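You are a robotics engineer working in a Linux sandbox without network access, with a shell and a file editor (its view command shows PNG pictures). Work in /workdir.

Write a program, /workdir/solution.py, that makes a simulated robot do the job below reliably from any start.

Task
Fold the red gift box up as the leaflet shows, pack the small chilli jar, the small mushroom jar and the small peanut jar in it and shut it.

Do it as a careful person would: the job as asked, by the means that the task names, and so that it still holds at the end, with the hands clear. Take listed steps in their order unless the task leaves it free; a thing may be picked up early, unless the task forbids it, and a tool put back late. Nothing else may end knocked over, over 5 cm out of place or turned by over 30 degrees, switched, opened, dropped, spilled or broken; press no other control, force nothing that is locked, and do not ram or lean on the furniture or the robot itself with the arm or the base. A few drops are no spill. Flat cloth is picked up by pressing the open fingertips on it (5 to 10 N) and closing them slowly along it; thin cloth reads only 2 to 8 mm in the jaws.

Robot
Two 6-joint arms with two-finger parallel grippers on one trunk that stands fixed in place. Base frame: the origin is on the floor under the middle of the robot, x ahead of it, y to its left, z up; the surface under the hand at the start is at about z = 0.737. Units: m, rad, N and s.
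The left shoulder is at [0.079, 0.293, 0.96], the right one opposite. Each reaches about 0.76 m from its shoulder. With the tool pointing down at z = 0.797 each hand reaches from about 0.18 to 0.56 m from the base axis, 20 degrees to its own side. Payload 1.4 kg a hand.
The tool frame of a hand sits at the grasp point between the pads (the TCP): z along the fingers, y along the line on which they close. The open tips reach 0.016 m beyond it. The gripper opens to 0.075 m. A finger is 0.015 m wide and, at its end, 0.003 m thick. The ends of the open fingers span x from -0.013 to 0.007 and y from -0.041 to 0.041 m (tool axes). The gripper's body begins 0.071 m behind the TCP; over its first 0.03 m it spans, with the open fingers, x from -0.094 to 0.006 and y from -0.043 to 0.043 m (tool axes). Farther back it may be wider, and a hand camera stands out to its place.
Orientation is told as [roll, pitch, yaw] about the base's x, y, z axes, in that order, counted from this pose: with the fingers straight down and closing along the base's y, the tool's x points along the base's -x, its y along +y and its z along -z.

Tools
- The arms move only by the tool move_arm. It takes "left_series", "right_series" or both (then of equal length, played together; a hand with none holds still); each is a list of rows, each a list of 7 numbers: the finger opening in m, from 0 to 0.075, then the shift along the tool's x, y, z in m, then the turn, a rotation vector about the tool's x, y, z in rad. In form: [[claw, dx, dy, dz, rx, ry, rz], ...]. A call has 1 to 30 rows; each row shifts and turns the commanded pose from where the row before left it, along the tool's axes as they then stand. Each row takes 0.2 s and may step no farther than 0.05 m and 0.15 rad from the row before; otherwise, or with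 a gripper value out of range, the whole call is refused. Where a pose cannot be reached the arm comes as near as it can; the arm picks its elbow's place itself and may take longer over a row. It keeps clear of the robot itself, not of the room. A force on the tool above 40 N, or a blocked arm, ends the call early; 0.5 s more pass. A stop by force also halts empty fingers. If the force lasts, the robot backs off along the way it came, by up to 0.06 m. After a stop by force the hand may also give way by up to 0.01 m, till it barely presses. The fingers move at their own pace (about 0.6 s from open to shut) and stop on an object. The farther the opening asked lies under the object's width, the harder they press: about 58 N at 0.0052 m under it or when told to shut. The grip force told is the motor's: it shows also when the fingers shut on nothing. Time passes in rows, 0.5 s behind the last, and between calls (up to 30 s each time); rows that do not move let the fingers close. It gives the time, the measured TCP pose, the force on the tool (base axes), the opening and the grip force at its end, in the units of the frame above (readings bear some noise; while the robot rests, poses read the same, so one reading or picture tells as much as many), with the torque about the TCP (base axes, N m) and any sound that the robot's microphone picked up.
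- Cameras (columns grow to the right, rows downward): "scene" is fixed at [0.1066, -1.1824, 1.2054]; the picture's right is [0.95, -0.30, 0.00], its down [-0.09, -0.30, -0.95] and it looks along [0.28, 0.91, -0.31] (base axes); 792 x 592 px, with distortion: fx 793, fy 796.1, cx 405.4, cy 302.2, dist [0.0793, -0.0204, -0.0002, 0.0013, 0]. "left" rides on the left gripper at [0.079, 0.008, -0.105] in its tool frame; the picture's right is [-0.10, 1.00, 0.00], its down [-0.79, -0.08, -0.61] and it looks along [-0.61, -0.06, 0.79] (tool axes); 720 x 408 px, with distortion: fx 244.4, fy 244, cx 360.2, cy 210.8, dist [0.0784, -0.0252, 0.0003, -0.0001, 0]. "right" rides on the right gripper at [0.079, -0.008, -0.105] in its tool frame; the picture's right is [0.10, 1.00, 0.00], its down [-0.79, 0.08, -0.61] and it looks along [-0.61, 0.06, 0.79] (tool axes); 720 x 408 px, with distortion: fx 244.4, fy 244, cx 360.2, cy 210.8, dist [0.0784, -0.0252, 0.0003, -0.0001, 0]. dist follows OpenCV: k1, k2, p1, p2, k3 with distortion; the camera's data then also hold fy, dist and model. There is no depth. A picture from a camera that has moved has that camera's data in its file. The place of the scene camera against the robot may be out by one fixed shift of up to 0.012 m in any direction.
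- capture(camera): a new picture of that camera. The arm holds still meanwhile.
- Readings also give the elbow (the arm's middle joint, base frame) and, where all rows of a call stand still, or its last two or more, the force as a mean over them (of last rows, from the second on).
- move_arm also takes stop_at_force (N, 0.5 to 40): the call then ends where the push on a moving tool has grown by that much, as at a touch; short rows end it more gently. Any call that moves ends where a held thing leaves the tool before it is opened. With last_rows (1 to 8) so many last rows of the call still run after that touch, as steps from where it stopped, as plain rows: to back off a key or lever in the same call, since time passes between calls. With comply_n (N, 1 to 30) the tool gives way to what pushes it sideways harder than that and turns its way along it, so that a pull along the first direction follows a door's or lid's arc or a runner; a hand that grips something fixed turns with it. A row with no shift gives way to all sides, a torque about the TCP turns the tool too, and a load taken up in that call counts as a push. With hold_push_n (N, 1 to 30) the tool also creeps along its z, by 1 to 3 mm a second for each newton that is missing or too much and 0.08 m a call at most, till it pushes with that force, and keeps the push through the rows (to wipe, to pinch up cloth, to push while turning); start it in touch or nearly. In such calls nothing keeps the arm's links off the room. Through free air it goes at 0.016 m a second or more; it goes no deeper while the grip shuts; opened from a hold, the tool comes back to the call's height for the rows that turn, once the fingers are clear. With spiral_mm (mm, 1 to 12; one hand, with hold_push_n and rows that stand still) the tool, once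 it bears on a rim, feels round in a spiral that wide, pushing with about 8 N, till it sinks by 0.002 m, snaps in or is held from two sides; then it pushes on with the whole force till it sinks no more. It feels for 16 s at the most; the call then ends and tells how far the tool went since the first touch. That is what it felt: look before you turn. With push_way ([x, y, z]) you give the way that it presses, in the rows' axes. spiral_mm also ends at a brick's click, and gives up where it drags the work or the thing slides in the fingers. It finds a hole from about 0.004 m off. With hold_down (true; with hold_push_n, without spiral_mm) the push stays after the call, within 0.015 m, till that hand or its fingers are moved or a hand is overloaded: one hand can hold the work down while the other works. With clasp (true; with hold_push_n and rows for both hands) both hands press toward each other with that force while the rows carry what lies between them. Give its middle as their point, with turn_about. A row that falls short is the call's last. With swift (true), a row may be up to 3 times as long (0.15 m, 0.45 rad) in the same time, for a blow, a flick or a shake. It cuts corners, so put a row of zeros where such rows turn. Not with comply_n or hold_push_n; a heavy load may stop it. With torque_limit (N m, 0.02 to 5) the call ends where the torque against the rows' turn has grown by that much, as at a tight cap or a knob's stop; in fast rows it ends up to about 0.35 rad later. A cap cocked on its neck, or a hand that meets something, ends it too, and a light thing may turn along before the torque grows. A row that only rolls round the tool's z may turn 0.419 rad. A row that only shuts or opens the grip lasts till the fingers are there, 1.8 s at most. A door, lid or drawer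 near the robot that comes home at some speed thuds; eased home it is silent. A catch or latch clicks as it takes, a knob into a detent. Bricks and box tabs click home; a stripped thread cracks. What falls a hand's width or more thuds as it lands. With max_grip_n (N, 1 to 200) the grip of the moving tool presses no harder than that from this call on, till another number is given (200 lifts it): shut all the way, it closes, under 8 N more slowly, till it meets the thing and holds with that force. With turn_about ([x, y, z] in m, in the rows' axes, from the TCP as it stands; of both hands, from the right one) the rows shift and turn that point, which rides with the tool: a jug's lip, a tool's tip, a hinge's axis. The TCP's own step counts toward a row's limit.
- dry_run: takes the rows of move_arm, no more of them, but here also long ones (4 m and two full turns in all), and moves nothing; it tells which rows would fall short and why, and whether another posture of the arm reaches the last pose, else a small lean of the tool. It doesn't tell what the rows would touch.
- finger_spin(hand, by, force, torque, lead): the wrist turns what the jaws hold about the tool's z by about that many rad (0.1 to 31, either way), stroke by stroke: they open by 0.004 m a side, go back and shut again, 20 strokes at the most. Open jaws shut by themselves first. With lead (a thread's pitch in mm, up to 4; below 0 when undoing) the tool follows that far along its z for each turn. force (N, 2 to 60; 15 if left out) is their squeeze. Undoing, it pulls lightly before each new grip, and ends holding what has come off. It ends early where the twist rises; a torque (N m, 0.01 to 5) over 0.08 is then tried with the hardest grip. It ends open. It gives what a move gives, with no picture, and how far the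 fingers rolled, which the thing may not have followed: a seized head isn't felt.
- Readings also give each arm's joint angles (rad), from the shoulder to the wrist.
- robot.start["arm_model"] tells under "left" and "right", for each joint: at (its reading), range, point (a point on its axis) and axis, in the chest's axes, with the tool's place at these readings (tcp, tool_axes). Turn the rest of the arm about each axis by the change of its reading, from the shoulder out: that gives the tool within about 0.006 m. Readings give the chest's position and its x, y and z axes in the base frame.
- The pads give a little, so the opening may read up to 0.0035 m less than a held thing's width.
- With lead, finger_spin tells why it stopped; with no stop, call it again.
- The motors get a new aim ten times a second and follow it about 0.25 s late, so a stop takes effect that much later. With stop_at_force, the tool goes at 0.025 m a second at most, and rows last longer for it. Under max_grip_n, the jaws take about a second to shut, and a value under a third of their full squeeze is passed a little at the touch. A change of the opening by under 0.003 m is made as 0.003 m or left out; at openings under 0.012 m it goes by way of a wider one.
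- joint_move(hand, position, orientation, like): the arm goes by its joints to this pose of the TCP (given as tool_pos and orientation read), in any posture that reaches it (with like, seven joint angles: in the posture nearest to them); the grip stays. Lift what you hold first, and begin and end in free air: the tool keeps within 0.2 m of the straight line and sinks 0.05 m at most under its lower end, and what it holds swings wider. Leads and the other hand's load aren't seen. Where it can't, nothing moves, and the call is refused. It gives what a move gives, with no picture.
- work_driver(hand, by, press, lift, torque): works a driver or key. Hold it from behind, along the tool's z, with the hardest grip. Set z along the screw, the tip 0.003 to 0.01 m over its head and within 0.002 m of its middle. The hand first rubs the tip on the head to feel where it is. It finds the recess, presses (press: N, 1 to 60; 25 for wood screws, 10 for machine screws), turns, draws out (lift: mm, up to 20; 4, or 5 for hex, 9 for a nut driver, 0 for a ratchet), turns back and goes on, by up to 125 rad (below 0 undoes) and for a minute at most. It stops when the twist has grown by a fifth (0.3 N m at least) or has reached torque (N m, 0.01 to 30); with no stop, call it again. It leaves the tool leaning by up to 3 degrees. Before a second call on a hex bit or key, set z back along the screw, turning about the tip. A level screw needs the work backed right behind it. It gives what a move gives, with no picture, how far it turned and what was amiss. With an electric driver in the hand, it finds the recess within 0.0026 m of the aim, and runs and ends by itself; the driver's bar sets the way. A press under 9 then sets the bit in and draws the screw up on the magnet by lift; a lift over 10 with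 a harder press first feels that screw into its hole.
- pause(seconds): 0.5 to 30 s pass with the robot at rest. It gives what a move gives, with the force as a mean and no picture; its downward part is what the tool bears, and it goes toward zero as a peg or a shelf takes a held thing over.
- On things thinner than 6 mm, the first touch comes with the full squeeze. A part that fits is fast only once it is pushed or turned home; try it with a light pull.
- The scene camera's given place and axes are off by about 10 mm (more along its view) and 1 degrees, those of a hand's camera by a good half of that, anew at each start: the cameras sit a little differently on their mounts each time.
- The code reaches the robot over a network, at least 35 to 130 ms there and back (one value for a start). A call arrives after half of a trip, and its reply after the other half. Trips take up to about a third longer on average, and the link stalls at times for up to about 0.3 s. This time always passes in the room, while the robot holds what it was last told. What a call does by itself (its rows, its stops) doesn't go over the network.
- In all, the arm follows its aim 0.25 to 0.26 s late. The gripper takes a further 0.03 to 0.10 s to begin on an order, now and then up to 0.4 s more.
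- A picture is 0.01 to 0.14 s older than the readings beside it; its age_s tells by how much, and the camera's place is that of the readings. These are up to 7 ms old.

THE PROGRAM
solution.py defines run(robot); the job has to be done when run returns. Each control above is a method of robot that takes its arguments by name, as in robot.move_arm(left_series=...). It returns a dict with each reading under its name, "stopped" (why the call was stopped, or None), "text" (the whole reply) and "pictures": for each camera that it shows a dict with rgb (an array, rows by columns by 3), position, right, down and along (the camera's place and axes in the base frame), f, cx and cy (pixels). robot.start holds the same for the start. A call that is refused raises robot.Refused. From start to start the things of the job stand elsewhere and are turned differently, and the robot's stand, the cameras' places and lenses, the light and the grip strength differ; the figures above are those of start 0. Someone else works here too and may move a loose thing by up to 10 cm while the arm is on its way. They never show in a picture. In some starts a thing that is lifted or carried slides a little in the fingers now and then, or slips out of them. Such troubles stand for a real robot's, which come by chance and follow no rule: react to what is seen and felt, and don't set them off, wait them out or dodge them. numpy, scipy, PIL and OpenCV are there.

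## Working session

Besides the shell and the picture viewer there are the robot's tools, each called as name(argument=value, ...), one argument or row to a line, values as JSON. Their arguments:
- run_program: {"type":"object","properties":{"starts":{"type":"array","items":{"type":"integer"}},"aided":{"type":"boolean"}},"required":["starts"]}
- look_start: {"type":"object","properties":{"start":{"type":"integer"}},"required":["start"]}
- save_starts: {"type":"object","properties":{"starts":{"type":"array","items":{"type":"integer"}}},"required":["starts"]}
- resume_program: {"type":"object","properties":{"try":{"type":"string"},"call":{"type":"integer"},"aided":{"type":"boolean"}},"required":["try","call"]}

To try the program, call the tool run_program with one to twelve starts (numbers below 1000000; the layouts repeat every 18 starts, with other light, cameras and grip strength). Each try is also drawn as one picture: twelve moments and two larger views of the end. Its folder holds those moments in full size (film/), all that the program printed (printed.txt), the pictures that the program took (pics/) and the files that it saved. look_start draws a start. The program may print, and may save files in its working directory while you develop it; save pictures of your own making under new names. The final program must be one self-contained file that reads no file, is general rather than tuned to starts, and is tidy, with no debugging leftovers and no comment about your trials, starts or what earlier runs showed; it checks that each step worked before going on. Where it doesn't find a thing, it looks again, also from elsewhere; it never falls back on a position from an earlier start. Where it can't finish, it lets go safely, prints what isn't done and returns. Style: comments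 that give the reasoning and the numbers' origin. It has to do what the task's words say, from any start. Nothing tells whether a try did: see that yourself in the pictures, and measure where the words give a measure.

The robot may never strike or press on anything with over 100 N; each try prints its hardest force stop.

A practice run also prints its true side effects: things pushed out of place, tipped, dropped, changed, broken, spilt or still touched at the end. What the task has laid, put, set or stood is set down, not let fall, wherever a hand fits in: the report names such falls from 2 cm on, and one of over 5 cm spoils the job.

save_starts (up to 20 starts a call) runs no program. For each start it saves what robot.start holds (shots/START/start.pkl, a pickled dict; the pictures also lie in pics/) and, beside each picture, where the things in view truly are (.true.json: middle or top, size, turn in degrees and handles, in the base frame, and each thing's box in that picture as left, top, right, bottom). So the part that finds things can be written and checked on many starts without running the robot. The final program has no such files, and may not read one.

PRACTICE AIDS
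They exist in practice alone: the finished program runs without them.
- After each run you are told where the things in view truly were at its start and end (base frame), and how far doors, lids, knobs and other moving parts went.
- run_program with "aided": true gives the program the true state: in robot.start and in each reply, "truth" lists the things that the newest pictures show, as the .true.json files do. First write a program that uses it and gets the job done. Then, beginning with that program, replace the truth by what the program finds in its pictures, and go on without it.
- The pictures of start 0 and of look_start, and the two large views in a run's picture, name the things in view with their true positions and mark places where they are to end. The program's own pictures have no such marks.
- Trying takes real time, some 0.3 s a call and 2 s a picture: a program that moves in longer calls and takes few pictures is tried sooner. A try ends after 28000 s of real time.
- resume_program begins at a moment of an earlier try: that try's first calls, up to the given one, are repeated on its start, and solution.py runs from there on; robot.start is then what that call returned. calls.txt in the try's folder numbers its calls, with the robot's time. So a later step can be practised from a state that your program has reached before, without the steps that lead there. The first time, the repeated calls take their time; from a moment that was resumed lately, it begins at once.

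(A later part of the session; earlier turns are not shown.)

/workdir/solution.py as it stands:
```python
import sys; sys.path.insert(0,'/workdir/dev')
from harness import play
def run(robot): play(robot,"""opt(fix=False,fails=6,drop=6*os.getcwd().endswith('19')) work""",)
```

View /workdir/out/a.png

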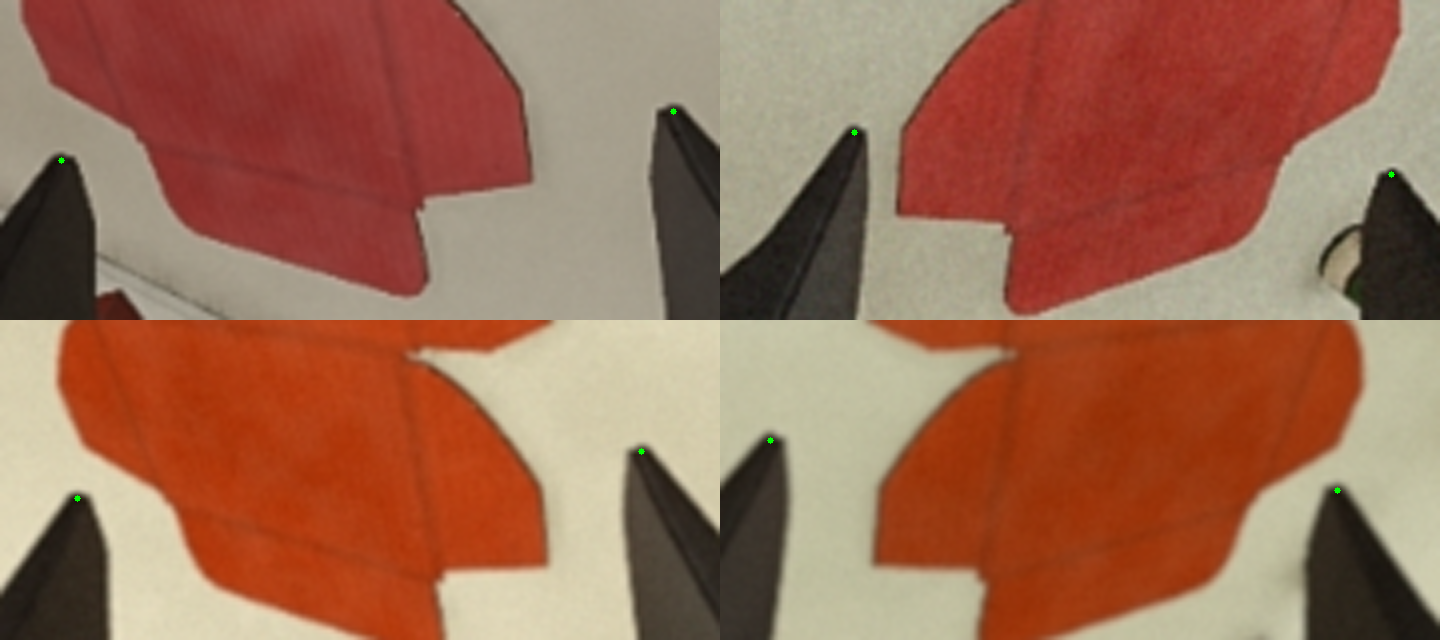

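```bash
cd /workdir && ls && wc -l src/*.py && cat go.sh
```

```text
all.sh
chk.sh
dev
go.sh
old
out
pics
runs
shots
solution.py
src
start0
   59 src/a_base.py
  327 src/b_arm.py
  166 src/c_box.py
  183 src/d_see.py
  226 src/d_track.py
  182 src/e_bench.py
  242 src/e_steps.py
  180 src/f_jars.py
  404 src/g_tray.py
 1969 total
#!/bin/bash
# go.sh "steps" [state]
cat > /workdir/solution.py <<F
import sys; sys.path.insert(0,'/workdir/dev')
from harness import play
def run(robot): play(robot,"""$1""",${2:+"'$2'"})
F
```

```bash
cd /workdir && cat src/a_base.py src/b_arm.py
```

```text
"""Folds the red gift box as its leaflet shows, packs the three jars and shuts the lid.

Lengths are in mm, forces in N and the angles of creases and of the hand in degrees; only the
calls to the robot use m and rad.
"""
from collections import Counter
from copy import deepcopy
from dataclasses import dataclass, field, replace
from functools import cached_property, partial
from itertools import product

import cv2
import numpy as np
from scipy.ndimage import map_coordinates
from scipy.optimize import least_squares
from scipy.spatial.transform import Rotation

X, Y, Z = np.eye(3)
MIRROR = np.diag([1.0, -1.0, 1.0])
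DOWN = np.diag([-1.0, 1.0, -1.0])  # the tool's axes at roll = pitch = yaw = 0
TABLE_GUESS = 740.0  # the table lies within about 10 mm of this; the cameras give the rest


class Failed(Exception):
    """A step could not be done; the text says which."""


def vec(*values):
    return np.array(values, float)


def unit(v):
    return v / np.maximum(np.linalg.norm(v, axis=-1, keepdims=True), 1e-9)


def turn(rotation_vector):
    return cv2.Rodrigues(np.asarray(rotation_vector, float))[0]


def turn_vector(matrix):
    return Rotation.from_matrix(matrix).as_rotvec()


def about(axis, degrees):
    return turn(axis * np.radians(degrees))


def sin(degrees):
    return np.sin(np.radians(degrees))


def cos(degrees):
    return np.cos(np.radians(degrees))


def hand(ahead=0.0, left=0.0, spin=0.0, yaw=0.0):
    """Tool axes: the hand is spun about its fingers, these are swung from straight down toward
    +y (left) and then toward +x (ahead), and the whole is turned about the vertical."""
    return about(Z, yaw) @ about(Y, -ahead) @ about(X, left) @ about(Z, spin) @ DOWN
from a_base import *
# ------------------------------------------------------------------------------------------
# The arms
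# ------------------------------------------------------------------------------------------

OPEN = 75.0
TIP = vec(1, 0, 16)  # the middle of the shut fingers' ends, in the tool frame
PALM = vec(6, 0, -63)  # the edge of the gripper's body between the fingers, on the camera's side
CAMERA, WRIST = vec(88, 0, -117), vec(-45, 0, -190)
STAND_FRONT, STAND_BOTTOM, STAND_TOP = 150, 793, 895  # of the plate that carries the arms, by dry runs
JOINTS = [0, 1, 3, 4, 5, 6]  # of the seven angles that are told, the third never moves
# Measured by pressing on the table and comparing the joints' aims, readings and torques.
GIVE = vec(10, 5, 12, 12, 14, 10) / 100  # the links yield this much more than the motors read
STIFFNESS = vec(80, 80, 80, 10, 10, 10) * 1e3 / (1 + GIVE)  # N mm / rad
FRICTION = vec(300, 800, 500, 200, 100, 60)  # N mm
# The elbow and the wrist sag under the hand's weight by this many rad per mm that the hand
# stands out from them; the motors' readings do not show it, the hand's camera does.
SAG = vec(0, 0.7, 2.2, 7.0, 0, 0) * 1e-5
# How far an arm may differ from its readings at a start (one standard deviation): joint zeros,
# then shift and turn of the arm's foot, then shift and turn of the camera on its mount.
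ERROR_SIZES = np.r_[[0.015] * 3, [0.05] * 3, [8] * 3, [0.008] * 3, [5] * 3, [0.01] * 3]


@dataclass
class Aim:
    """Where a point of the tool is to be, and with what force it is to bear on the work."""
    at: np.ndarray
    axes: np.ndarray
    grip: float = 0.0
    point: np.ndarray = field(default_factory=lambda: TIP)
    load: np.ndarray = field(default_factory=lambda: np.zeros(3))  # expected; the place counts
    press: np.ndarray = None  # kept; along it the tool goes wherever the work lets it
    folds: dict = field(default_factory=dict)  # the angles to which it bends creases

    def moved(self, shift, **changes):
        return replace(self, at=self.at + shift, **changes)

    def backed(self, distance, **changes):
        """Drawn back along the fingers."""
        return self.moved(-distance * self.axes[:, 2], **changes)

    def world(self, points):
        return self.at + (np.asarray(points) - self.point) @ self.axes.T


class Arm:
    """One arm's geometry, its errors as the cameras found them, and what it was last told."""

    def __init__(self, start, name):
        self.name = name
        self.side = 1 if name == 'left' else -1
        model = start['arm_model'][name]
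        chest, origin = np.array(start['chest axes']).T, np.array(start['chest position'])
        self.zero = np.array(model['at'])[JOINTS]
        self.limits = np.array(model['range'])[JOINTS].T
        self.limits[0, 2] = 0.35  # at 0.23 the elbow is straight, and the arm no longer follows
        self.points = (np.array(model['point'])[JOINTS] @ chest.T + origin) * 1e3
        self.axes = unit(np.array(model['axis'])[JOINTS] @ chest.T)
        self.tcp = (chest @ model['tcp'] + origin) * 1e3
        self.tool = Rotation.from_matrix(chest @ np.array(model['tool_axes']).T).as_matrix()
        self.errors = np.zeros(len(ERROR_SIZES))
        self.told = self.zero
        self.read(start)
        self.grip = self.width
        self.forget_aim()
        place, axes = self.chain(self.q)[:2]
        centre, view = camera_of(start['pictures'][name])
        self.mount = axes.T @ (centre - place), axes.T @ view

    def read(self, reply):
        """Takes the joint angles from the tool's pose, which is told with more digits."""
        place = np.array(reply[self.name + '_tool_pos']) * 1e3
        axes = Rotation.from_euler('xyz', reply[self.name + '_orientation']).as_matrix() @ DOWN
        seed = np.array(reply[self.name + '_joint angles'])[JOINTS]
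        self.motors = self.invert(self.chain, place, axes, seed, margin=-0.2)[0]
        self.q = self.motors - GIVE * (self.told - self.motors)
        self.width = reply[self.name + '_gripper_width'] * 1e3

    def forget_aim(self):
        self.told = self.goal = self.q = self.motors
        self.trim = np.zeros(6)
        place, axes = self.pose(self.q)[:2]
        self.aim = Aim(place + axes @ TIP, axes, self.grip)

    def chain(self, q):
        """The tool's place and axes and the joints' points and axes, as the robot reckons."""
        axes, shift = np.eye(3), np.zeros(3)
        points, lines = np.empty((2, 6, 3))
        for i in range(6):
            points[i], lines[i] = axes @ self.points[i] + shift, axes @ self.axes[i]
            axes = axes @ turn(self.axes[i] * (q[i] - self.zero[i]))
            shift = points[i] - axes @ self.points[i]
        return axes @ self.tcp + shift, axes @ self.tool, points, lines

    def pose(self, q, errors=None):
        """The same as chain, but where the tool truly is at these readings."""
        errors = self.errors if errors is None else errors
        place, axes, points, lines = self.chain(q)
        lever = place + axes @ vec(-40, 0, -90) - points  # to the middle of the hand
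        sag = SAG * (lines[:, 1] * lever[:, 0] - lines[:, 0] * lever[:, 1])
        place, axes, points, lines = self.chain(q + errors[:6] + sag)
        tilt, foot = turn(errors[9:12]), self.points[0]
        return (foot + errors[6:9] + tilt @ (place - foot), tilt @ axes,
                points + errors[6:9], lines)

    def invert(self, forward, place, axes, q, margin=0.02):
        """Joint angles for a pose, and by how many mm they miss it (1 rad counts as 200 mm)."""
        low, high = self.limits[0] + margin, self.limits[1] - margin
        for damping in [10] * 25 + [1000] * 15:  # an arm at full stretch needs the stronger one
            now, now_axes, points, lines = forward(q)
            miss = np.r_[place - now, 200 * turn_vector(axes @ now_axes.T)]
            if np.linalg.norm(miss) < 0.05:
                break
            jacobian = np.vstack([np.cross(lines, now - points).T, 200 * lines.T])
            for _ in range(2):  # the second time without the joints that are at their ends
                step = jacobian.T @ np.linalg.solve(jacobian @ jacobian.T + damping * np.eye(6), miss)
                jacobian[:, (q <= low) & (step < 0) | (q >= high) & (step > 0)] = 0
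            q = np.clip(q + step / max(1, np.abs(step).max() / 0.4), low, high)
        return q, np.linalg.norm(miss)

    def solve(self, aim, seed=None):
        seed = self.zero if seed is None else seed
        return self.invert(self.pose, aim.at - aim.axes @ aim.point, aim.axes, seed)

    def reaches(self, *aims):
        """Whether it can take these poses, with its camera and wrist clear of its own stand."""
        for aim in aims:
            for (x, _, z), radius in zip(aim.world([CAMERA, WRIST]), (20, 45)):
                if np.hypot(max(x - STAND_FRONT, 0), max(z - STAND_TOP, 0)) < radius + 25:
                    return False
            q, miss = self.solve(aim)
            if miss > 1 or np.any(np.abs(q - self.limits) < 0.07):
                return False
        return True

    def leeway(self, q):
        """How much nearer the hand may come. The robot keeps the camera 34 mm from its stand, and
        goes by the joints' aims for that, not by where they truly are."""
        place, axes = self.chain(q)[:2]
        x, _, z = place + axes @ CAMERA
        past = max(z - STAND_TOP, STAND_BOTTOM - z, 0)
        return x - STAND_FRONT - np.sqrt(35 ** 2 - past ** 2) if past < 35 else np.inf

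    def off_stand(self, q):
        place, axes = self.chain(q)[:2]
        return q if self.leeway(q) > 0 else self.invert(self.chain, place - self.leeway(q) * X, axes, q)[0]

    def where(self, point=None):
        place, axes = self.pose(self.q)[:2]
        return place + axes @ (self.aim.point if point is None else point)

    def levers(self, q, point):
        """Each joint's torque for each newton along x, y and z at a point of the tool."""
        place, axes, points, lines = self.pose(q)
        return np.cross(lines, place + axes @ point - points)

    def force_of(self, stretch):
        """The force at the aimed point that best explains a stretch of the soft joints."""
        levers = self.levers(self.q, self.aim.point) / FRICTION[:, None]
        return np.linalg.lstsq(levers, stretch * STIFFNESS / FRICTION, rcond=None)[0]

    def force(self):
        """What the tool now exerts, to within the joints' friction: 1 N across, 3 N upright."""
        return self.force_of(self.told - self.q)

    def stretch(self, force):
        return self.levers(self.goal, self.aim.point) @ force / STIFFNESS

    def plan(self, aim, step, straight):
        """Joint aims, one for each row, from the last aim to this one.

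        The wrist gives way by 7 mm for each newton, so the joints are aimed beyond their goal
        by as much as the force will push them back."""
        first, before, lead = self.goal, self.aim, self.told - self.goal
        goal, miss = self.solve(aim, first if straight else None)
        if miss > 25:  # with less, a joint at its end only leans the hand a little
            raise Failed(f'the {self.name} hand does not reach {np.round(aim.at)}')
        self.goal, self.aim = goal, aim
        new_lead = self.trim + self.stretch(aim.load + (0 if aim.press is None else aim.press))
        origin = before.at + before.axes @ (aim.point - before.point)
        swing = turn_vector(aim.axes @ before.axes.T)
        count = int(max(np.linalg.norm(aim.at - origin) / step,
                        np.abs(goal + new_lead - self.told).max() / 0.12)) + 1
        path, q = [], first
        for share in np.arange(1, count) / count:
            if straight:
                q = self.solve(replace(aim, at=origin + share * (aim.at - origin),
                                       axes=turn(share * swing) @ before.axes), q)[0]
            else:
                q = first + share * (goal - first)
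            path.append(q + lead + share * (new_lead - lead))
        path = np.clip(path + [goal + new_lead], self.limits[0] + 0.01, self.limits[1] - 0.01)
        self.told = self.off_stand(path[-1])
        return [(self.off_stand(q), aim.grip) for q in path]

    def learn(self, most):
        """Adds what the arm fell short by to its later aims, up to a force of `most`."""
        goal, aim = self.goal, self.aim
        if aim.press is not None:
            way = unit(aim.press)
            goal = self.solve(aim.moved(way * (way @ (self.where() - aim.at))), goal)[0]
        self.trim = self.trim + 0.8 * (goal - self.q)
        if aim.press is not None:
            self.trim -= self.stretch(way * (way @ self.force_of(self.trim)))
        self.trim *= min(1, most / (np.linalg.norm(self.force_of(self.trim)) + 1e-9))
        self.trim = np.clip(self.trim, -0.25, 0.25)

    def miss(self):
        off = self.where() - self.aim.at
        if self.aim.press is not None:
            off -= unit(self.aim.press) * (unit(self.aim.press) @ off)
        return np.linalg.norm(off)


def camera_of(picture):
    axes = np.array([picture['right'], picture['down'], picture['along']]).T
    return np.array(picture['position']) * 1e3, Rotation.from_matrix(axes).as_matrix()


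def rows_along(paths, wait):
    """The rows of move_arm that lead each arm along its list of (joint aims, opening)."""
    rows = {arm: [] for arm in paths}
    for i in range(1, max(map(len, paths.values())) + wait):
        legs = {}
        for arm, path in paths.items():
            (q0, _), (q1, grip) = path[min(i - 1, len(path) - 1)], path[min(i, len(path) - 1)]
            (p0, axes0), (p1, axes1) = arm.chain(q0)[:2], arm.chain(q1)[:2]
            legs[arm] = grip, axes0.T @ (p1 - p0), turn_vector(axes0.T @ axes1)
        # A row may step 50 mm and 0.15 rad.
        parts = int(max(max(np.linalg.norm(shift) / 49, np.linalg.norm(swing) / 0.148)
                        for _, shift, swing in legs.values())) + 1
        for arm, (grip, shift, swing) in legs.items():
            for k in range(parts):
                own = turn(swing * k / parts).T @ shift / parts
                rows[arm].append(np.r_[grip / 1e3, own / 1e3, swing / parts].tolist())
    return rows


class Rig:
    """Moves the two arms."""

    def __init__(self, robot):
        self.robot = robot
        self.left, self.right = self.arms = [Arm(robot.start, name) for name in ('left', 'right')]
        self.heard = ''
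        self.bent = Counter()  # how far each crease has been bent at the most

    def move(self, aims, step=30.0, straight=True, wait=0, **options):
        """Takes each arm in `aims` through its aim or list of aims, `step` mm to the row."""
        paths = {arm: [(arm.told, arm.grip)] for arm in aims}
        before = {arm: (arm.told, arm.goal, arm.aim) for arm in aims}
        try:
            for arm, wanted in aims.items():
                for aim in wanted if isinstance(wanted, list) else [wanted]:
                    paths[arm] += arm.plan(aim, step, straight)
                    self.bent |= Counter(aim.folds)
        except Failed:
            for arm in aims:
                arm.told, arm.goal, arm.aim = before[arm]
            raise
        carrying = any(arm.width > 35 and arm.grip == arm.aim.grip == 0 for arm in aims)
        rows = rows_along(paths, wait)
        for _ in range(6):
            why = self.play(rows, options)
            if not why:
                return
            pressing = [arm for arm in aims if arm.aim.press is not None and arm.aim.press[2] < -13]
            # Card that gives way between the fingers ends a call, and so may a firm press when the
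            # joints' friction adds to it. Either way the move goes on from there.
            if 'force on the tool' in why and pressing:
                for arm in pressing:
                    arm.plan(replace(arm.aim, press=0.8 * arm.aim.press), step, straight)
            elif carrying or 'left the tool' not in why:
                raise Failed('a move ended early: ' + why)
            self.aim_anew()
            rows = rows_along({arm: [(arm.told, arm.aim.grip)] for arm in aims}, 3 + wait)
        raise Failed('a move keeps ending early')

    def aim_anew(self):
        """A stop makes the robot forget both hands' aims, from which all rows count. This tells
        it them again, outright."""
        for arm in self.arms:
            place, axes = arm.chain(arm.told)[:2]
            reply = self.robot.joint_move(
                hand=arm.name, position=(place / 1e3).tolist(), like=np.insert(arm.told, 2, 0).tolist(),
                orientation=Rotation.from_matrix(axes @ DOWN).as_euler('xyz').tolist())
            arm.read(reply)

    def play(self, rows, options):
        """Returns why the call ended early, if it did."""
        for first in range(0, len(next(iter(rows.values()))), 30):
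            series = {arm.name + '_series': own[first:first + 30] for arm, own in rows.items()}
            reply = self.robot.move_arm(**series, **options)
            for arm in self.arms:
                arm.read(reply)
            for arm in rows:
                arm.grip = series[arm.name + '_series'][-1][0] * 1e3
            lines = reply['text'].split('\n')
            self.heard += ' '.join(line for line in lines if 'sound' in line or 'heard' in line)
            why = reply['stopped'] or ' '.join(line for line in lines if 'out of reach' in line)
            if why:
                return why
        return None

    def settle(self, *arms, within=1.0, most=6.0, tries=4):
        """Corrects the arms till they are at their aims; returns the largest miss that is left."""
        for _ in range(tries):
            off = [arm for arm in arms if arm.miss() > within]
            if not off:
                break
            for arm in off:
                arm.learn(most)
            self.move({arm: arm.aim for arm in off})
        return max(arm.miss() for arm in arms)

    def follow(self, paths, most=6.0, step=12.0):
        """Leads the arms from aim to aim, and makes up at each for what the last fell short."""
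        for aims in zip(*paths.values()):
            self.move(dict(zip(paths, aims)), step)
            for arm in paths:
                arm.learn(most)

    def fly(self, aims, straight=False):
        """A quick move through free air, where earlier corrections no longer apply."""
        for arm in aims:
            arm.trim = np.zeros(6)
        self.move(aims, 45.0, straight)
```

```bash
cd /workdir && cat src/g_tray.py
```

```text
from f_jars import *
# ------------------------------------------------------------------------------------------
# Folding the tray. A crease that was bent to a degrees springs back to 0.57 (a - 14), so each
# panel is bent well past where it is to stay.
# ------------------------------------------------------------------------------------------


# Where the box's middle is put. At LID_X the hand that bends the lid keeps clear of the leaflet on
# one side and of the robot's stand on the other; at TRAY_X the hands get at all four walls.
LID_X, TRAY_X = 316, 385
EAR_IN = 78  # an ear that springs back farther than this blocks its side wall
HOLD = 24  # N on the blank; with the joints' friction, more would trip the robot's 40 N stop


class Folder(Packer):
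    def pry(self, arm, name, spot, angle, lean=0):
        """Bends a panel up from the table far enough that it keeps a gap for a finger.

        No finger gets under flat card. But a pad that is pressed against the cut edge, toward the
        crease, takes it along by friction, as long as it moves slowly. Toward the end the hand
        leans ahead by `lean`, which takes its body away from an upright lid."""
        box, panel, mirror = self.box, PANELS[name], arm.side > 0
        length = vec(*spot, 0) @ panel.way - panel.crease
        expected = swapped({name: sprung_back(min(angle, 50))}, mirror)

        def at(degrees, out=0, up=0, push=0, down=0):
            way = panel.way * cos(degrees) + Z * sin(degrees)
            lift = (Z * cos(degrees) - panel.way * sin(degrees)) * panel.moment / length + 1.5 * Z
            axes = about(X, 9) @ hand(np.interp(degrees + up, (10, 50), (0, lean)), 0, -2.5)
            return box.aim(foot + (length + out) * way + up * Z, axes, 60, finger(-1, 60),
                           lift * min(1, degrees / 12),
                           -push * way - down * Z if push or down else None, mirror, {name: degrees})

        def gapes():
            return swapped(box.angles, mirror)[name] > 0.6 * sprung_back(min(angle, 50))

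        for push in (5, 6, 7.5):
            if gapes():
                return
            foot = vec(*spot, 0) - length * panel.way
            self.fly({arm: at(0, 7, 35)})
            self.move({arm: at(0, 6, 5)})
            self.settle(arm)
            self.move({arm: at(0, 5.5, 0, down=3)})
            self.note('down')
            arm.trim = np.zeros(6)
            self.move({arm: at(0, -2, push=push, down=3)}, wait=1)
            self.note('push')
            foot += box.own(arm.where()) * (1, -arm.side, 1) - vec(*spot, 0)
            for part in (np.arange(0, 8, 1.0), np.arange(8, 20, 2.0), np.linspace(20, angle, 6)):
                self.move({arm: [at(degrees, push=push) for degrees in part]}, step=3.5)
                self.note('pry %d' % part[-1])
            self.move({arm: [at(angle / 2, push=push / 2), replace(at(angle / 2, 12), load=np.zeros(3)),
                             replace(at(angle / 2, 25, 40), load=np.zeros(3))]})
            self.rest(arm)
            self.track(expected, arm)
        if not gapes():
            raise Failed('a panel does not come up from the table')

    def by_open_ear(self, end, wall, ear, back=0, grip=0):
        """The right hand's hold on an ear that still sticks out."""
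        way, folds = 1 if end == 'back' else -1, {end + ' wall': wall, f'right {end} ear': ear}
        own, shift = self.box.folded(f'right {end} ear', folds)
        return self.box.aim(own @ vec(96 * way, -131, 1.5) + shift, own @ hand(0, 90, 0, way * (20 - back / 4)),
                            grip, TIP + back * Z, folds=folds)

    def lift_by_ear(self, end, stages):
        """The right hand pries up an ear, pinches it and swings its wall up by it through the
        `stages`, pairs of the wall's and the ear's angles. The table takes the reaction."""
        box, arm, way = self.box, self.right, 1 if end == 'back' else -1
        wall, ear, at = end + ' wall', f'right {end} ear', partial(self.by_open_ear, end)
        if box.angles[ear] < 15 and box.angles[wall] < 10:
            self.bear_on({self.left: box.aim((25 * way, 55, CARD), hand(0, -40, -90), 65)}, HOLD, 30)
            self.pry(arm, ear, (82 * way, -157.8), 60)
        now = box.angles[wall], max(box.angles[ear], 36)
        clear = at(now[0], now[1] + 3, back=50, grip=30)
        self.fly({arm: clear.moved(30 * Z)})
        self.follow({arm: [clear, at(*now, back=34, grip=30), at(*now, back=1, grip=30)]})
        self.pinch(arm)
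        if self.left.aim.press is not None:
            self.let_up(self.left)
        self.rest(self.left)
        for angles in stages:
            self.follow({arm: [at(max(angles[0], now[0]), angles[1])]})
            self.note('lift %d' % angles[0])
        self.settle(arm)
        self.note('lifted')
        return at

    def raise_back(self):
        """Lifts the back wall with the lid, and draws the blank to where it is bent further."""
        box, arm = self.box, self.right
        self.slide(self.flat_x, (20, -135), 20)
        at = self.lift_by_ear('back', ((10, 45), (34, 50), (55, 52), (76, 52)))
        arm.trim = np.zeros(6)
        self.move({arm: at(34, 34)}, 12)
        box.origin[:2] = LID_X, 0
        self.follow({arm: [at(34, 34)]}, 2, 8)
        self.move({arm: at(32, 32)})
        self.move({arm: at(32, 32, grip=30)}, wait=2)
        self.move({arm: at(32, 32, back=60, grip=30)})
        self.rest()
        self.track({'back wall': 32, 'right back ear': 26})

    def by_wing(self, wall, back=0, grip=0, load=0.0):
        """The right hand's hold on the lid's wing, with the back wall at this angle. The wing is
        tilted, no more than it springs back from, to keep the wrist up."""
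        folds = {'back wall': wall, 'lid': self.box.angles['lid'] + 4 * load,
                 'right lid wing': np.interp(wall, (35, 90, 125), (15, 0, -6)) + back / 10}
        own, shift = self.box.folded('right lid wing', folds)
        return self.box.aim(own @ vec(180, -114, 1.5) + shift, own @ hand(0, 90, 0, 14), grip,
                            TIP + back * Z, load * own[:, 2], folds=folds)

    def by_ear(self, wall, back=0, grip=0):
        """Its hold on the back ear, once that is folded in."""
        folds = {'back wall': wall}
        own, shift = self.box.folded('right back ear', folds)
        return self.box.aim(own @ vec(100, -130, 1.5) + shift, hand(wall - 38 + back / 3), grip,
                            TIP + back * Z, folds=folds)

    def flip_back(self):
        """Bends the back wall well over by the lid's wing. The left hand holds the blank by its
        side wall, since the lid sweeps over all the rest."""
        box, arm, at = self.box, self.right, self.by_wing
        self.slide(LID_X, within=12)
        self.bear_on({self.left: box.aim((0, 200, CARD), hand(0, -35, -90), OPEN)}, HOLD, 30)
        now = box.angles['back wall']
        self.fly({arm: at(now, 65, 50).moved(30 * Z)})
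        self.follow({arm: [at(now, 50, 50), at(now, 0, 50)]})
        self.pinch(arm)
        for wall in (65, 90, 110):  # beyond that the bent ear jams on the side wall
            self.follow({arm: [at(wall, load=1.7)]}, 2)
            self.note('back %d' % wall)
        self.settle(arm, within=3, most=2, tries=2)
        self.note('set')
        arm.trim = np.zeros(6)
        self.move({arm: [at(95, load=1), at(75, load=0.5), at(55)]}, 20)
        self.move({arm: at(55, 0, 40)}, wait=2)
        self.move({arm: at(55, 65, 40)})
        self.let_up(self.left, height=30)
        self.rest()
        self.track({'back wall': 49, 'lid': 2})

    def raise_front(self):
        """The right hand lifts the front wall by its ear; the left takes it over and bends it."""
        hold = self.by_open_ear('front', 0, 36).moved(vec(420, 0, 0) - self.box.origin * (1, 1, 0))
        self.slide(420 + np.clip(12 - self.right.leeway(self.right.solve(hold)[0]), 0, 20), within=12)
        self.lift_by_ear('front', ((10, 45), (34, 48), (58, 48)))
        self.box.angles['right front ear'] = 48
        self.track({'front wall': 58}, self.left)
        self.flip_front()

    def flip_front(self):
        """Pinches the front wall, draws the box nearer by it and bends it to its stop."""
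        box, arm = self.box, self.left

        def at(wall, back=0, grip=0):
            own, shift = box.folded('front wall', {'front wall': wall})
            return box.aim(own @ vec(-103, -88, 1.5) + shift, own @ hand(0, 90, 180, -36), grip,
                           TIP + back * Z, mirror=True, folds={'front wall': wall})
        now = max(box.angles['front wall'], 55)
        self.hop({arm: at(now, 70, 40)})
        self.follow({arm: [at(now, 35, 40), at(now, 0, 40)]})
        self.pinch(arm)
        if self.right.grip == 0:
            self.open_up(self.right, 30)
            self.move({self.right: self.right.aim.backed(38, folds={})})
            self.note('alone')
            self.rest(self.right)
        box.origin[:2], box.yaw = (TRAY_X, 0), 0.0
        for wall in (80, 100, 120, 137):
            self.follow({arm: [at(wall)]})
            self.note('front %d' % wall)
        self.settle(arm)
        self.note('set')
        arm.trim = np.zeros(6)
        self.follow({arm: [at(105), at(70)]})
        self.settle(arm)
        self.move({arm: at(70, 0, 30)}, wait=2)
        self.move({arm: [at(70, 70, 30), at(70, 70, 30).moved(30 * Z)]})
        self.rest()
        self.track({'front wall': 70, 'right front ear': 8})

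    def fold_ears(self, arm):
        """Sweeps one side's ears round till they lie flat on their walls."""
        box, mirror = self.box, arm.side > 0
        self.slide(TRAY_X, within=20)
        hold = box.aim((0, 165, CARD), hand(0, -35, -90), OPEN, mirror=mirror)
        self.hop({self.other(arm): hold.backed(30)})
        self.bear_on({self.other(arm): hold}, HOLD, 30)

        def at(end, ear, gap=0, out=44):
            # The wall yields to the finger: inward at first, outward at last.
            give = 0 if gap > 5 else np.interp(ear, (90, 150), (8, -6))
            folds = {f'right {end} ear': ear, end + ' wall': box.angles[end + ' wall'] + give}
            poses = (((60, 60, 51, 48), (22, 22, 78, 95), (0, -33, -42, -45)) if end == 'back' else
                     ((51, 51, 51, 45), (90, 90, 90, 90), (0, 0, 0, 10)))
            axes = hand(0, *(np.interp(ear, (0, 90, 125, 175), values) for values in poses))
            aim = against(box, f'right {end} ear', (87 if end == 'back' else -87, -99.8 - out), folds,
                          axes, gap=gap, load=0 if gap else 1.4, mirror=mirror)
            return aim.moved(max(6 - box.own(aim.at)[2], 0) * Z)
        for end in ('front', 'back'):
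            now = box.angles[f'{arm.name} {end} ear']
            if now > EAR_IN:
                continue
            self.hop({arm: at(end, now, 22, 72)}, 100)
            self.move({arm: at(end, now, 22)})
            for ear in (30, 60, 90, 120, 150, 176):
                if ear > now:
                    self.follow({arm: [at(end, ear)]}, 3)
                    self.note('ear %d' % ear)
            arm.trim = np.zeros(6)
            self.move({arm: [at(end, 150, 1), at(end, 120, 1), at(end, 95, 3), at(end, 78, 15)]}, 20)
        self.move({arm: arm.aim.backed(60)})
        self.let_up(self.other(arm), height=40)
        self.rest()
        ears = {f'{arm.name} {end} ear': 89.0 for end in ('front', 'back')}
        self.track(ears)
        if all(box.angles[ear] > EAR_IN for ear in ears):
            box.lock(ears)

    def draw_back(self):
        """The right hand stands the back wall up by its ear, or by the lid's wing if a side wall
        that has sprung open hangs over the ear."""
        box, arm = self.box, self.right
        at = self.by_ear if box.angles['right outer wall'] < 25 else self.by_wing
        now = box.angles['back wall']
        self.hop({arm: at(now, 45, 35)})
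        self.follow({arm: [at(now, 20, 35), at(now, 0, 35)]})
        self.settle(arm)
        self.pinch(arm)
        self.follow({arm: [at((now + 87) / 2), at(87)]})
        for _ in range(3):
            self.settle(arm, most=3)
            self.note('drawn')
            self.track({'back wall': 87}, self.left)
            if box.angles['back wall'] > 83.5:
                return
            self.move({arm: arm.aim.moved(at(87).at - at(max(box.angles['back wall'], 75)).at)}, 5)
        raise Failed('the back wall does not stand upright')

    def draw_front(self):
        """The left hand's body drags the front wall up by its ear; its fingers then clamp both
        ears of that side, which holds both walls and, pressed down, the box."""
        box, arm = self.box, self.left

        def at(wall, up=0, press=None):
            folds = {'front wall': wall, 'right front ear': 90}
            own, shift = box.folded('right front ear', folds)
            return box.aim(own @ vec(-123.2, -120, 1.5) + shift + up * Z, hand(50), 30, PALM,
                           press=press, mirror=True, folds=folds)
        now = box.angles['front wall']
        self.hop({arm: at(now, 65)}, 150)
        self.follow({arm: [at(now, 30), at(now, 6), at(now, -1)]})
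        self.move({arm: [at(now, press=-force * Z) for force in (2, 4, 10)]})
        self.note('drawn')
        self.follow({arm: [at(wall, press=-10 * Z) for wall in (80, 97)]}, 1.5)
        self.note('drawn')
        # The wall stops at 92 degrees, where it would jam the inner wall; 88 is right.
        stop = replace(self.slack(arm), press=-6 * Z)
        self.move({arm: stop})
        self.note('eased')
        self.follow({arm: [stop.moved(-back * box.axes[:, 0]) for back in (3.5, 7)]}, 2.5)
        self.settle(arm, most=2.5, tries=2)
        self.note('backed')
        self.pinch(arm)
        self.open_up(self.right, 25)
        self.move({arm: replace(self.slack(arm), press=-18 * Z),
                   self.right: self.right.aim.backed(55, folds={})})
        self.rest(self.right)
        self.track({'front wall': 87, 'back wall': 87}, self.right)
        if min(box.angles['front wall'], box.angles['back wall']) < 75:
            raise Failed('the walls slipped back')

    def raise_side(self, arm):
        box, mirror = self.box, arm.side > 0
        self.pry(arm, 'right wall top', (-38, -242.5), 68, 15)

        def at(outer, top, out, lean, grip=0):
            folds = {'right outer wall': outer, 'right wall top': top, 'right inner wall': 8}
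            return against(box, 'right inner wall', (5, -175.1 - out), folds,
                           about(X, lean) @ hand(outer * 0.4), grip, 1, 0, 1.3, mirror)
        low = box.aim((5, -250, 6), hand(0, 52), mirror=mirror)
        self.fly({arm: low.moved(50 * Z)})
        self.move({arm: low})
        for aim in (at(0, 0, 42, 52), at(15, 24, 44, 50), at(40, 25, 46, 42), at(65, 25, 46, 30, 50),
                    at(86, 27, 46, 22, 62)):
            self.follow({arm: [aim]}, 3)
            self.note('raise')

    def raise_side_again(self, arm):
        """Takes a side wall that has sprung open into the open hand and stands it up."""
        now = self.box.angles[arm.name + ' outer wall']

        def at(outer, gap=0):
            return against(self.box, 'right outer wall', (5, -155), {'right outer wall': outer},
                           about(X, np.interp(outer, (45, 90), (52, 32))) @ hand(outer * 0.4), OPEN, -1,
                           gap, 0 if gap else 1.5, arm.side > 0)
        self.fly({arm: at(now, 12).backed(50)})
        self.follow({arm: [at(now, 12), at((now + 88) / 2), at(88)]}, 3)
        self.note('raise')

    def roll_side(self, arm, first):
        """One finger rolls the inner wall over the ears while the other backs the outer wall.
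        Toward the end the hand leans inward, so that the inner finger rises as it closes and
        keeps the tabs from jamming on the floor."""
        box, self.heard = self.box, ''

        def at(top, inner, lean, load, out=50, grip=None):
            folds = {'right outer wall': 90, 'right wall top': top, 'right inner wall': inner}
            own, shift = box.folded('right inner wall', folds)
            _, y, z = own @ vec(0, -175.1 - out, 0) + shift - (0, -104.8, 67)
            snug = min(y / cos(lean) if lean > 0 else y * cos(lean) + z * sin(lean), 58)
            axes = about(X, lean) @ hand(np.interp(inner, (12, 64), (39, 35)))  # between lid and front wall
            return against(box, 'right inner wall', (5, -175.1 - out), folds, axes, grip or snug, 1, 0, load,
                           arm.side > 0)
        # At first the hand is open wider, so that the outer finger comes down beside the wall.
        stages = [at(60, 10, 20, 2, 48, 68), at(88, 12, 18, 2, 48, 68), at(88, 12, 18, 2, 48),
                  at(92, 35, 8, 1), at(94, 52, -6, 0), at(94, 64, -14, 0)]
        for aim in stages[0 if first else 2:]:
            self.follow({arm: [aim]}, 2)
            self.note('roll %.1f %.1f' % (aim.grip, arm.width))
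            if arm.miss() > 17:
                raise Failed(f'the hand caught on the {arm.name} wall')
        self.move({arm: [at(90, 73, -14, 1), at(85, 82, -14, 1), at(80, 90, -14, 1), at(76, 98, -13, 1),
                         at(74, 102, -11, 1), at(72, 106, -9, 0)]}, 4, wait=1)
        self.note('roll %.1f' % arm.width)

    def on_side(self, arm, push, grip=0):
        return self.box.aim((-35, -99.8, 65), hand(47), grip, PALM, press=-push * Z, mirror=arm.side > 0)

    def seat_side(self, arm):
        """A light grip brings the tabs over their slots, before the hand's body bears on the wall.
        A hard one would take up the push by its friction."""
        above = self.box.aim((-35, -99.8, 74), hand(43), 0, PALM, mirror=arm.side > 0)
        for squeeze, force in ((6, 20), (10, 22), (14, 24)):
            arm.trim = np.zeros(6)
            self.move({arm: above}, 4, wait=6, max_grip_n=squeeze)
            self.note('seat shut %.1f' % arm.width)
            if not 6 < arm.width < 20:  # wall, ear and inner wall read 9 mm together
                raise Failed(f'the {arm.name} wall is not between the fingers')
            self.press_home(arm, force)
            if 'click' in self.heard:
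                self.move({arm: self.on_side(arm, 15)}, wait=2)
                return
            self.move({arm: above.moved(2 * Z, grip=17)})
        self.unclamp(arm, OPEN)
        raise Failed(f'the tabs of the {arm.name} wall did not click home')

    def press_home(self, arm, force):
        """Presses on a side wall, at last with open fingers, so that the tabs get all of the push."""
        self.move({arm: [self.on_side(arm, push) for push in (12, 12, force)]}, wait=1)
        self.note('seat %.1f' % arm.width)
        self.move({arm: self.on_side(arm, force, 14)}, wait=3, max_grip_n=200)
        self.note('seat open')

    def fold_side(self, arm):
        """Folds one side wall while the other hand holds; then this hand holds and that one rests."""
        box, other = self.box, self.other(arm)
        for retries in (2, 1, 0):
            first = box.angles[arm.name + ' outer wall'] < 25
            try:
                (self.raise_side if first else self.raise_side_again)(arm)
                self.roll_side(arm, first)
                self.seat_side(arm)
                break
            except Failed:
                if not retries:
                    raise
                self.back_off(0, arm)
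                self.track(self.sprung(lambda name: name.startswith(arm.name)), arm)
        box.lock({f'{arm.name} {part}': 90.0 for part in ('outer wall', 'wall top', 'inner wall')})
        if f'{other.name} outer wall' in box.locked:
            self.press_home(other, 22)  # only now are the ears low enough for its last 1 mm
        self.unclamp(other)
        self.track({}, other)

    def clamp_side(self, arm):
        """Takes hold of a side wall that is already folded."""
        hold = self.box.aim((-35, -99.8, 72), hand(47), 30, PALM, mirror=arm.side > 0)
        self.hop({arm: hold.moved(vec(-35, 0, 70))}, 150)
        self.follow({arm: [hold.moved(vec(-15, 0, 30)), hold]})
        self.move({arm: [self.on_side(arm, push) for push in (12, 12, 15)]}, wait=2)

    def unclamp(self, arm, grip=30):
        self.open_up(arm, grip)
        self.move({arm: arm.aim.moved(vec(-35, 0, 70))})
        self.rest(arm)

    def right_side(self):
        if self.box.angles['right wall top'] < 10:
            self.slide(TRAY_X, within=14)
        self.draw_back()
        self.draw_front()
        self.fold_side(self.right)

    def left_side(self):
        if self.right.aim.press is None:
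            self.clamp_side(self.right)
        self.fold_side(self.left)
        self.unclamp(self.left)
        self.box.lock({'front wall': 89.0, 'back wall': 89.0})
        self.track()
```

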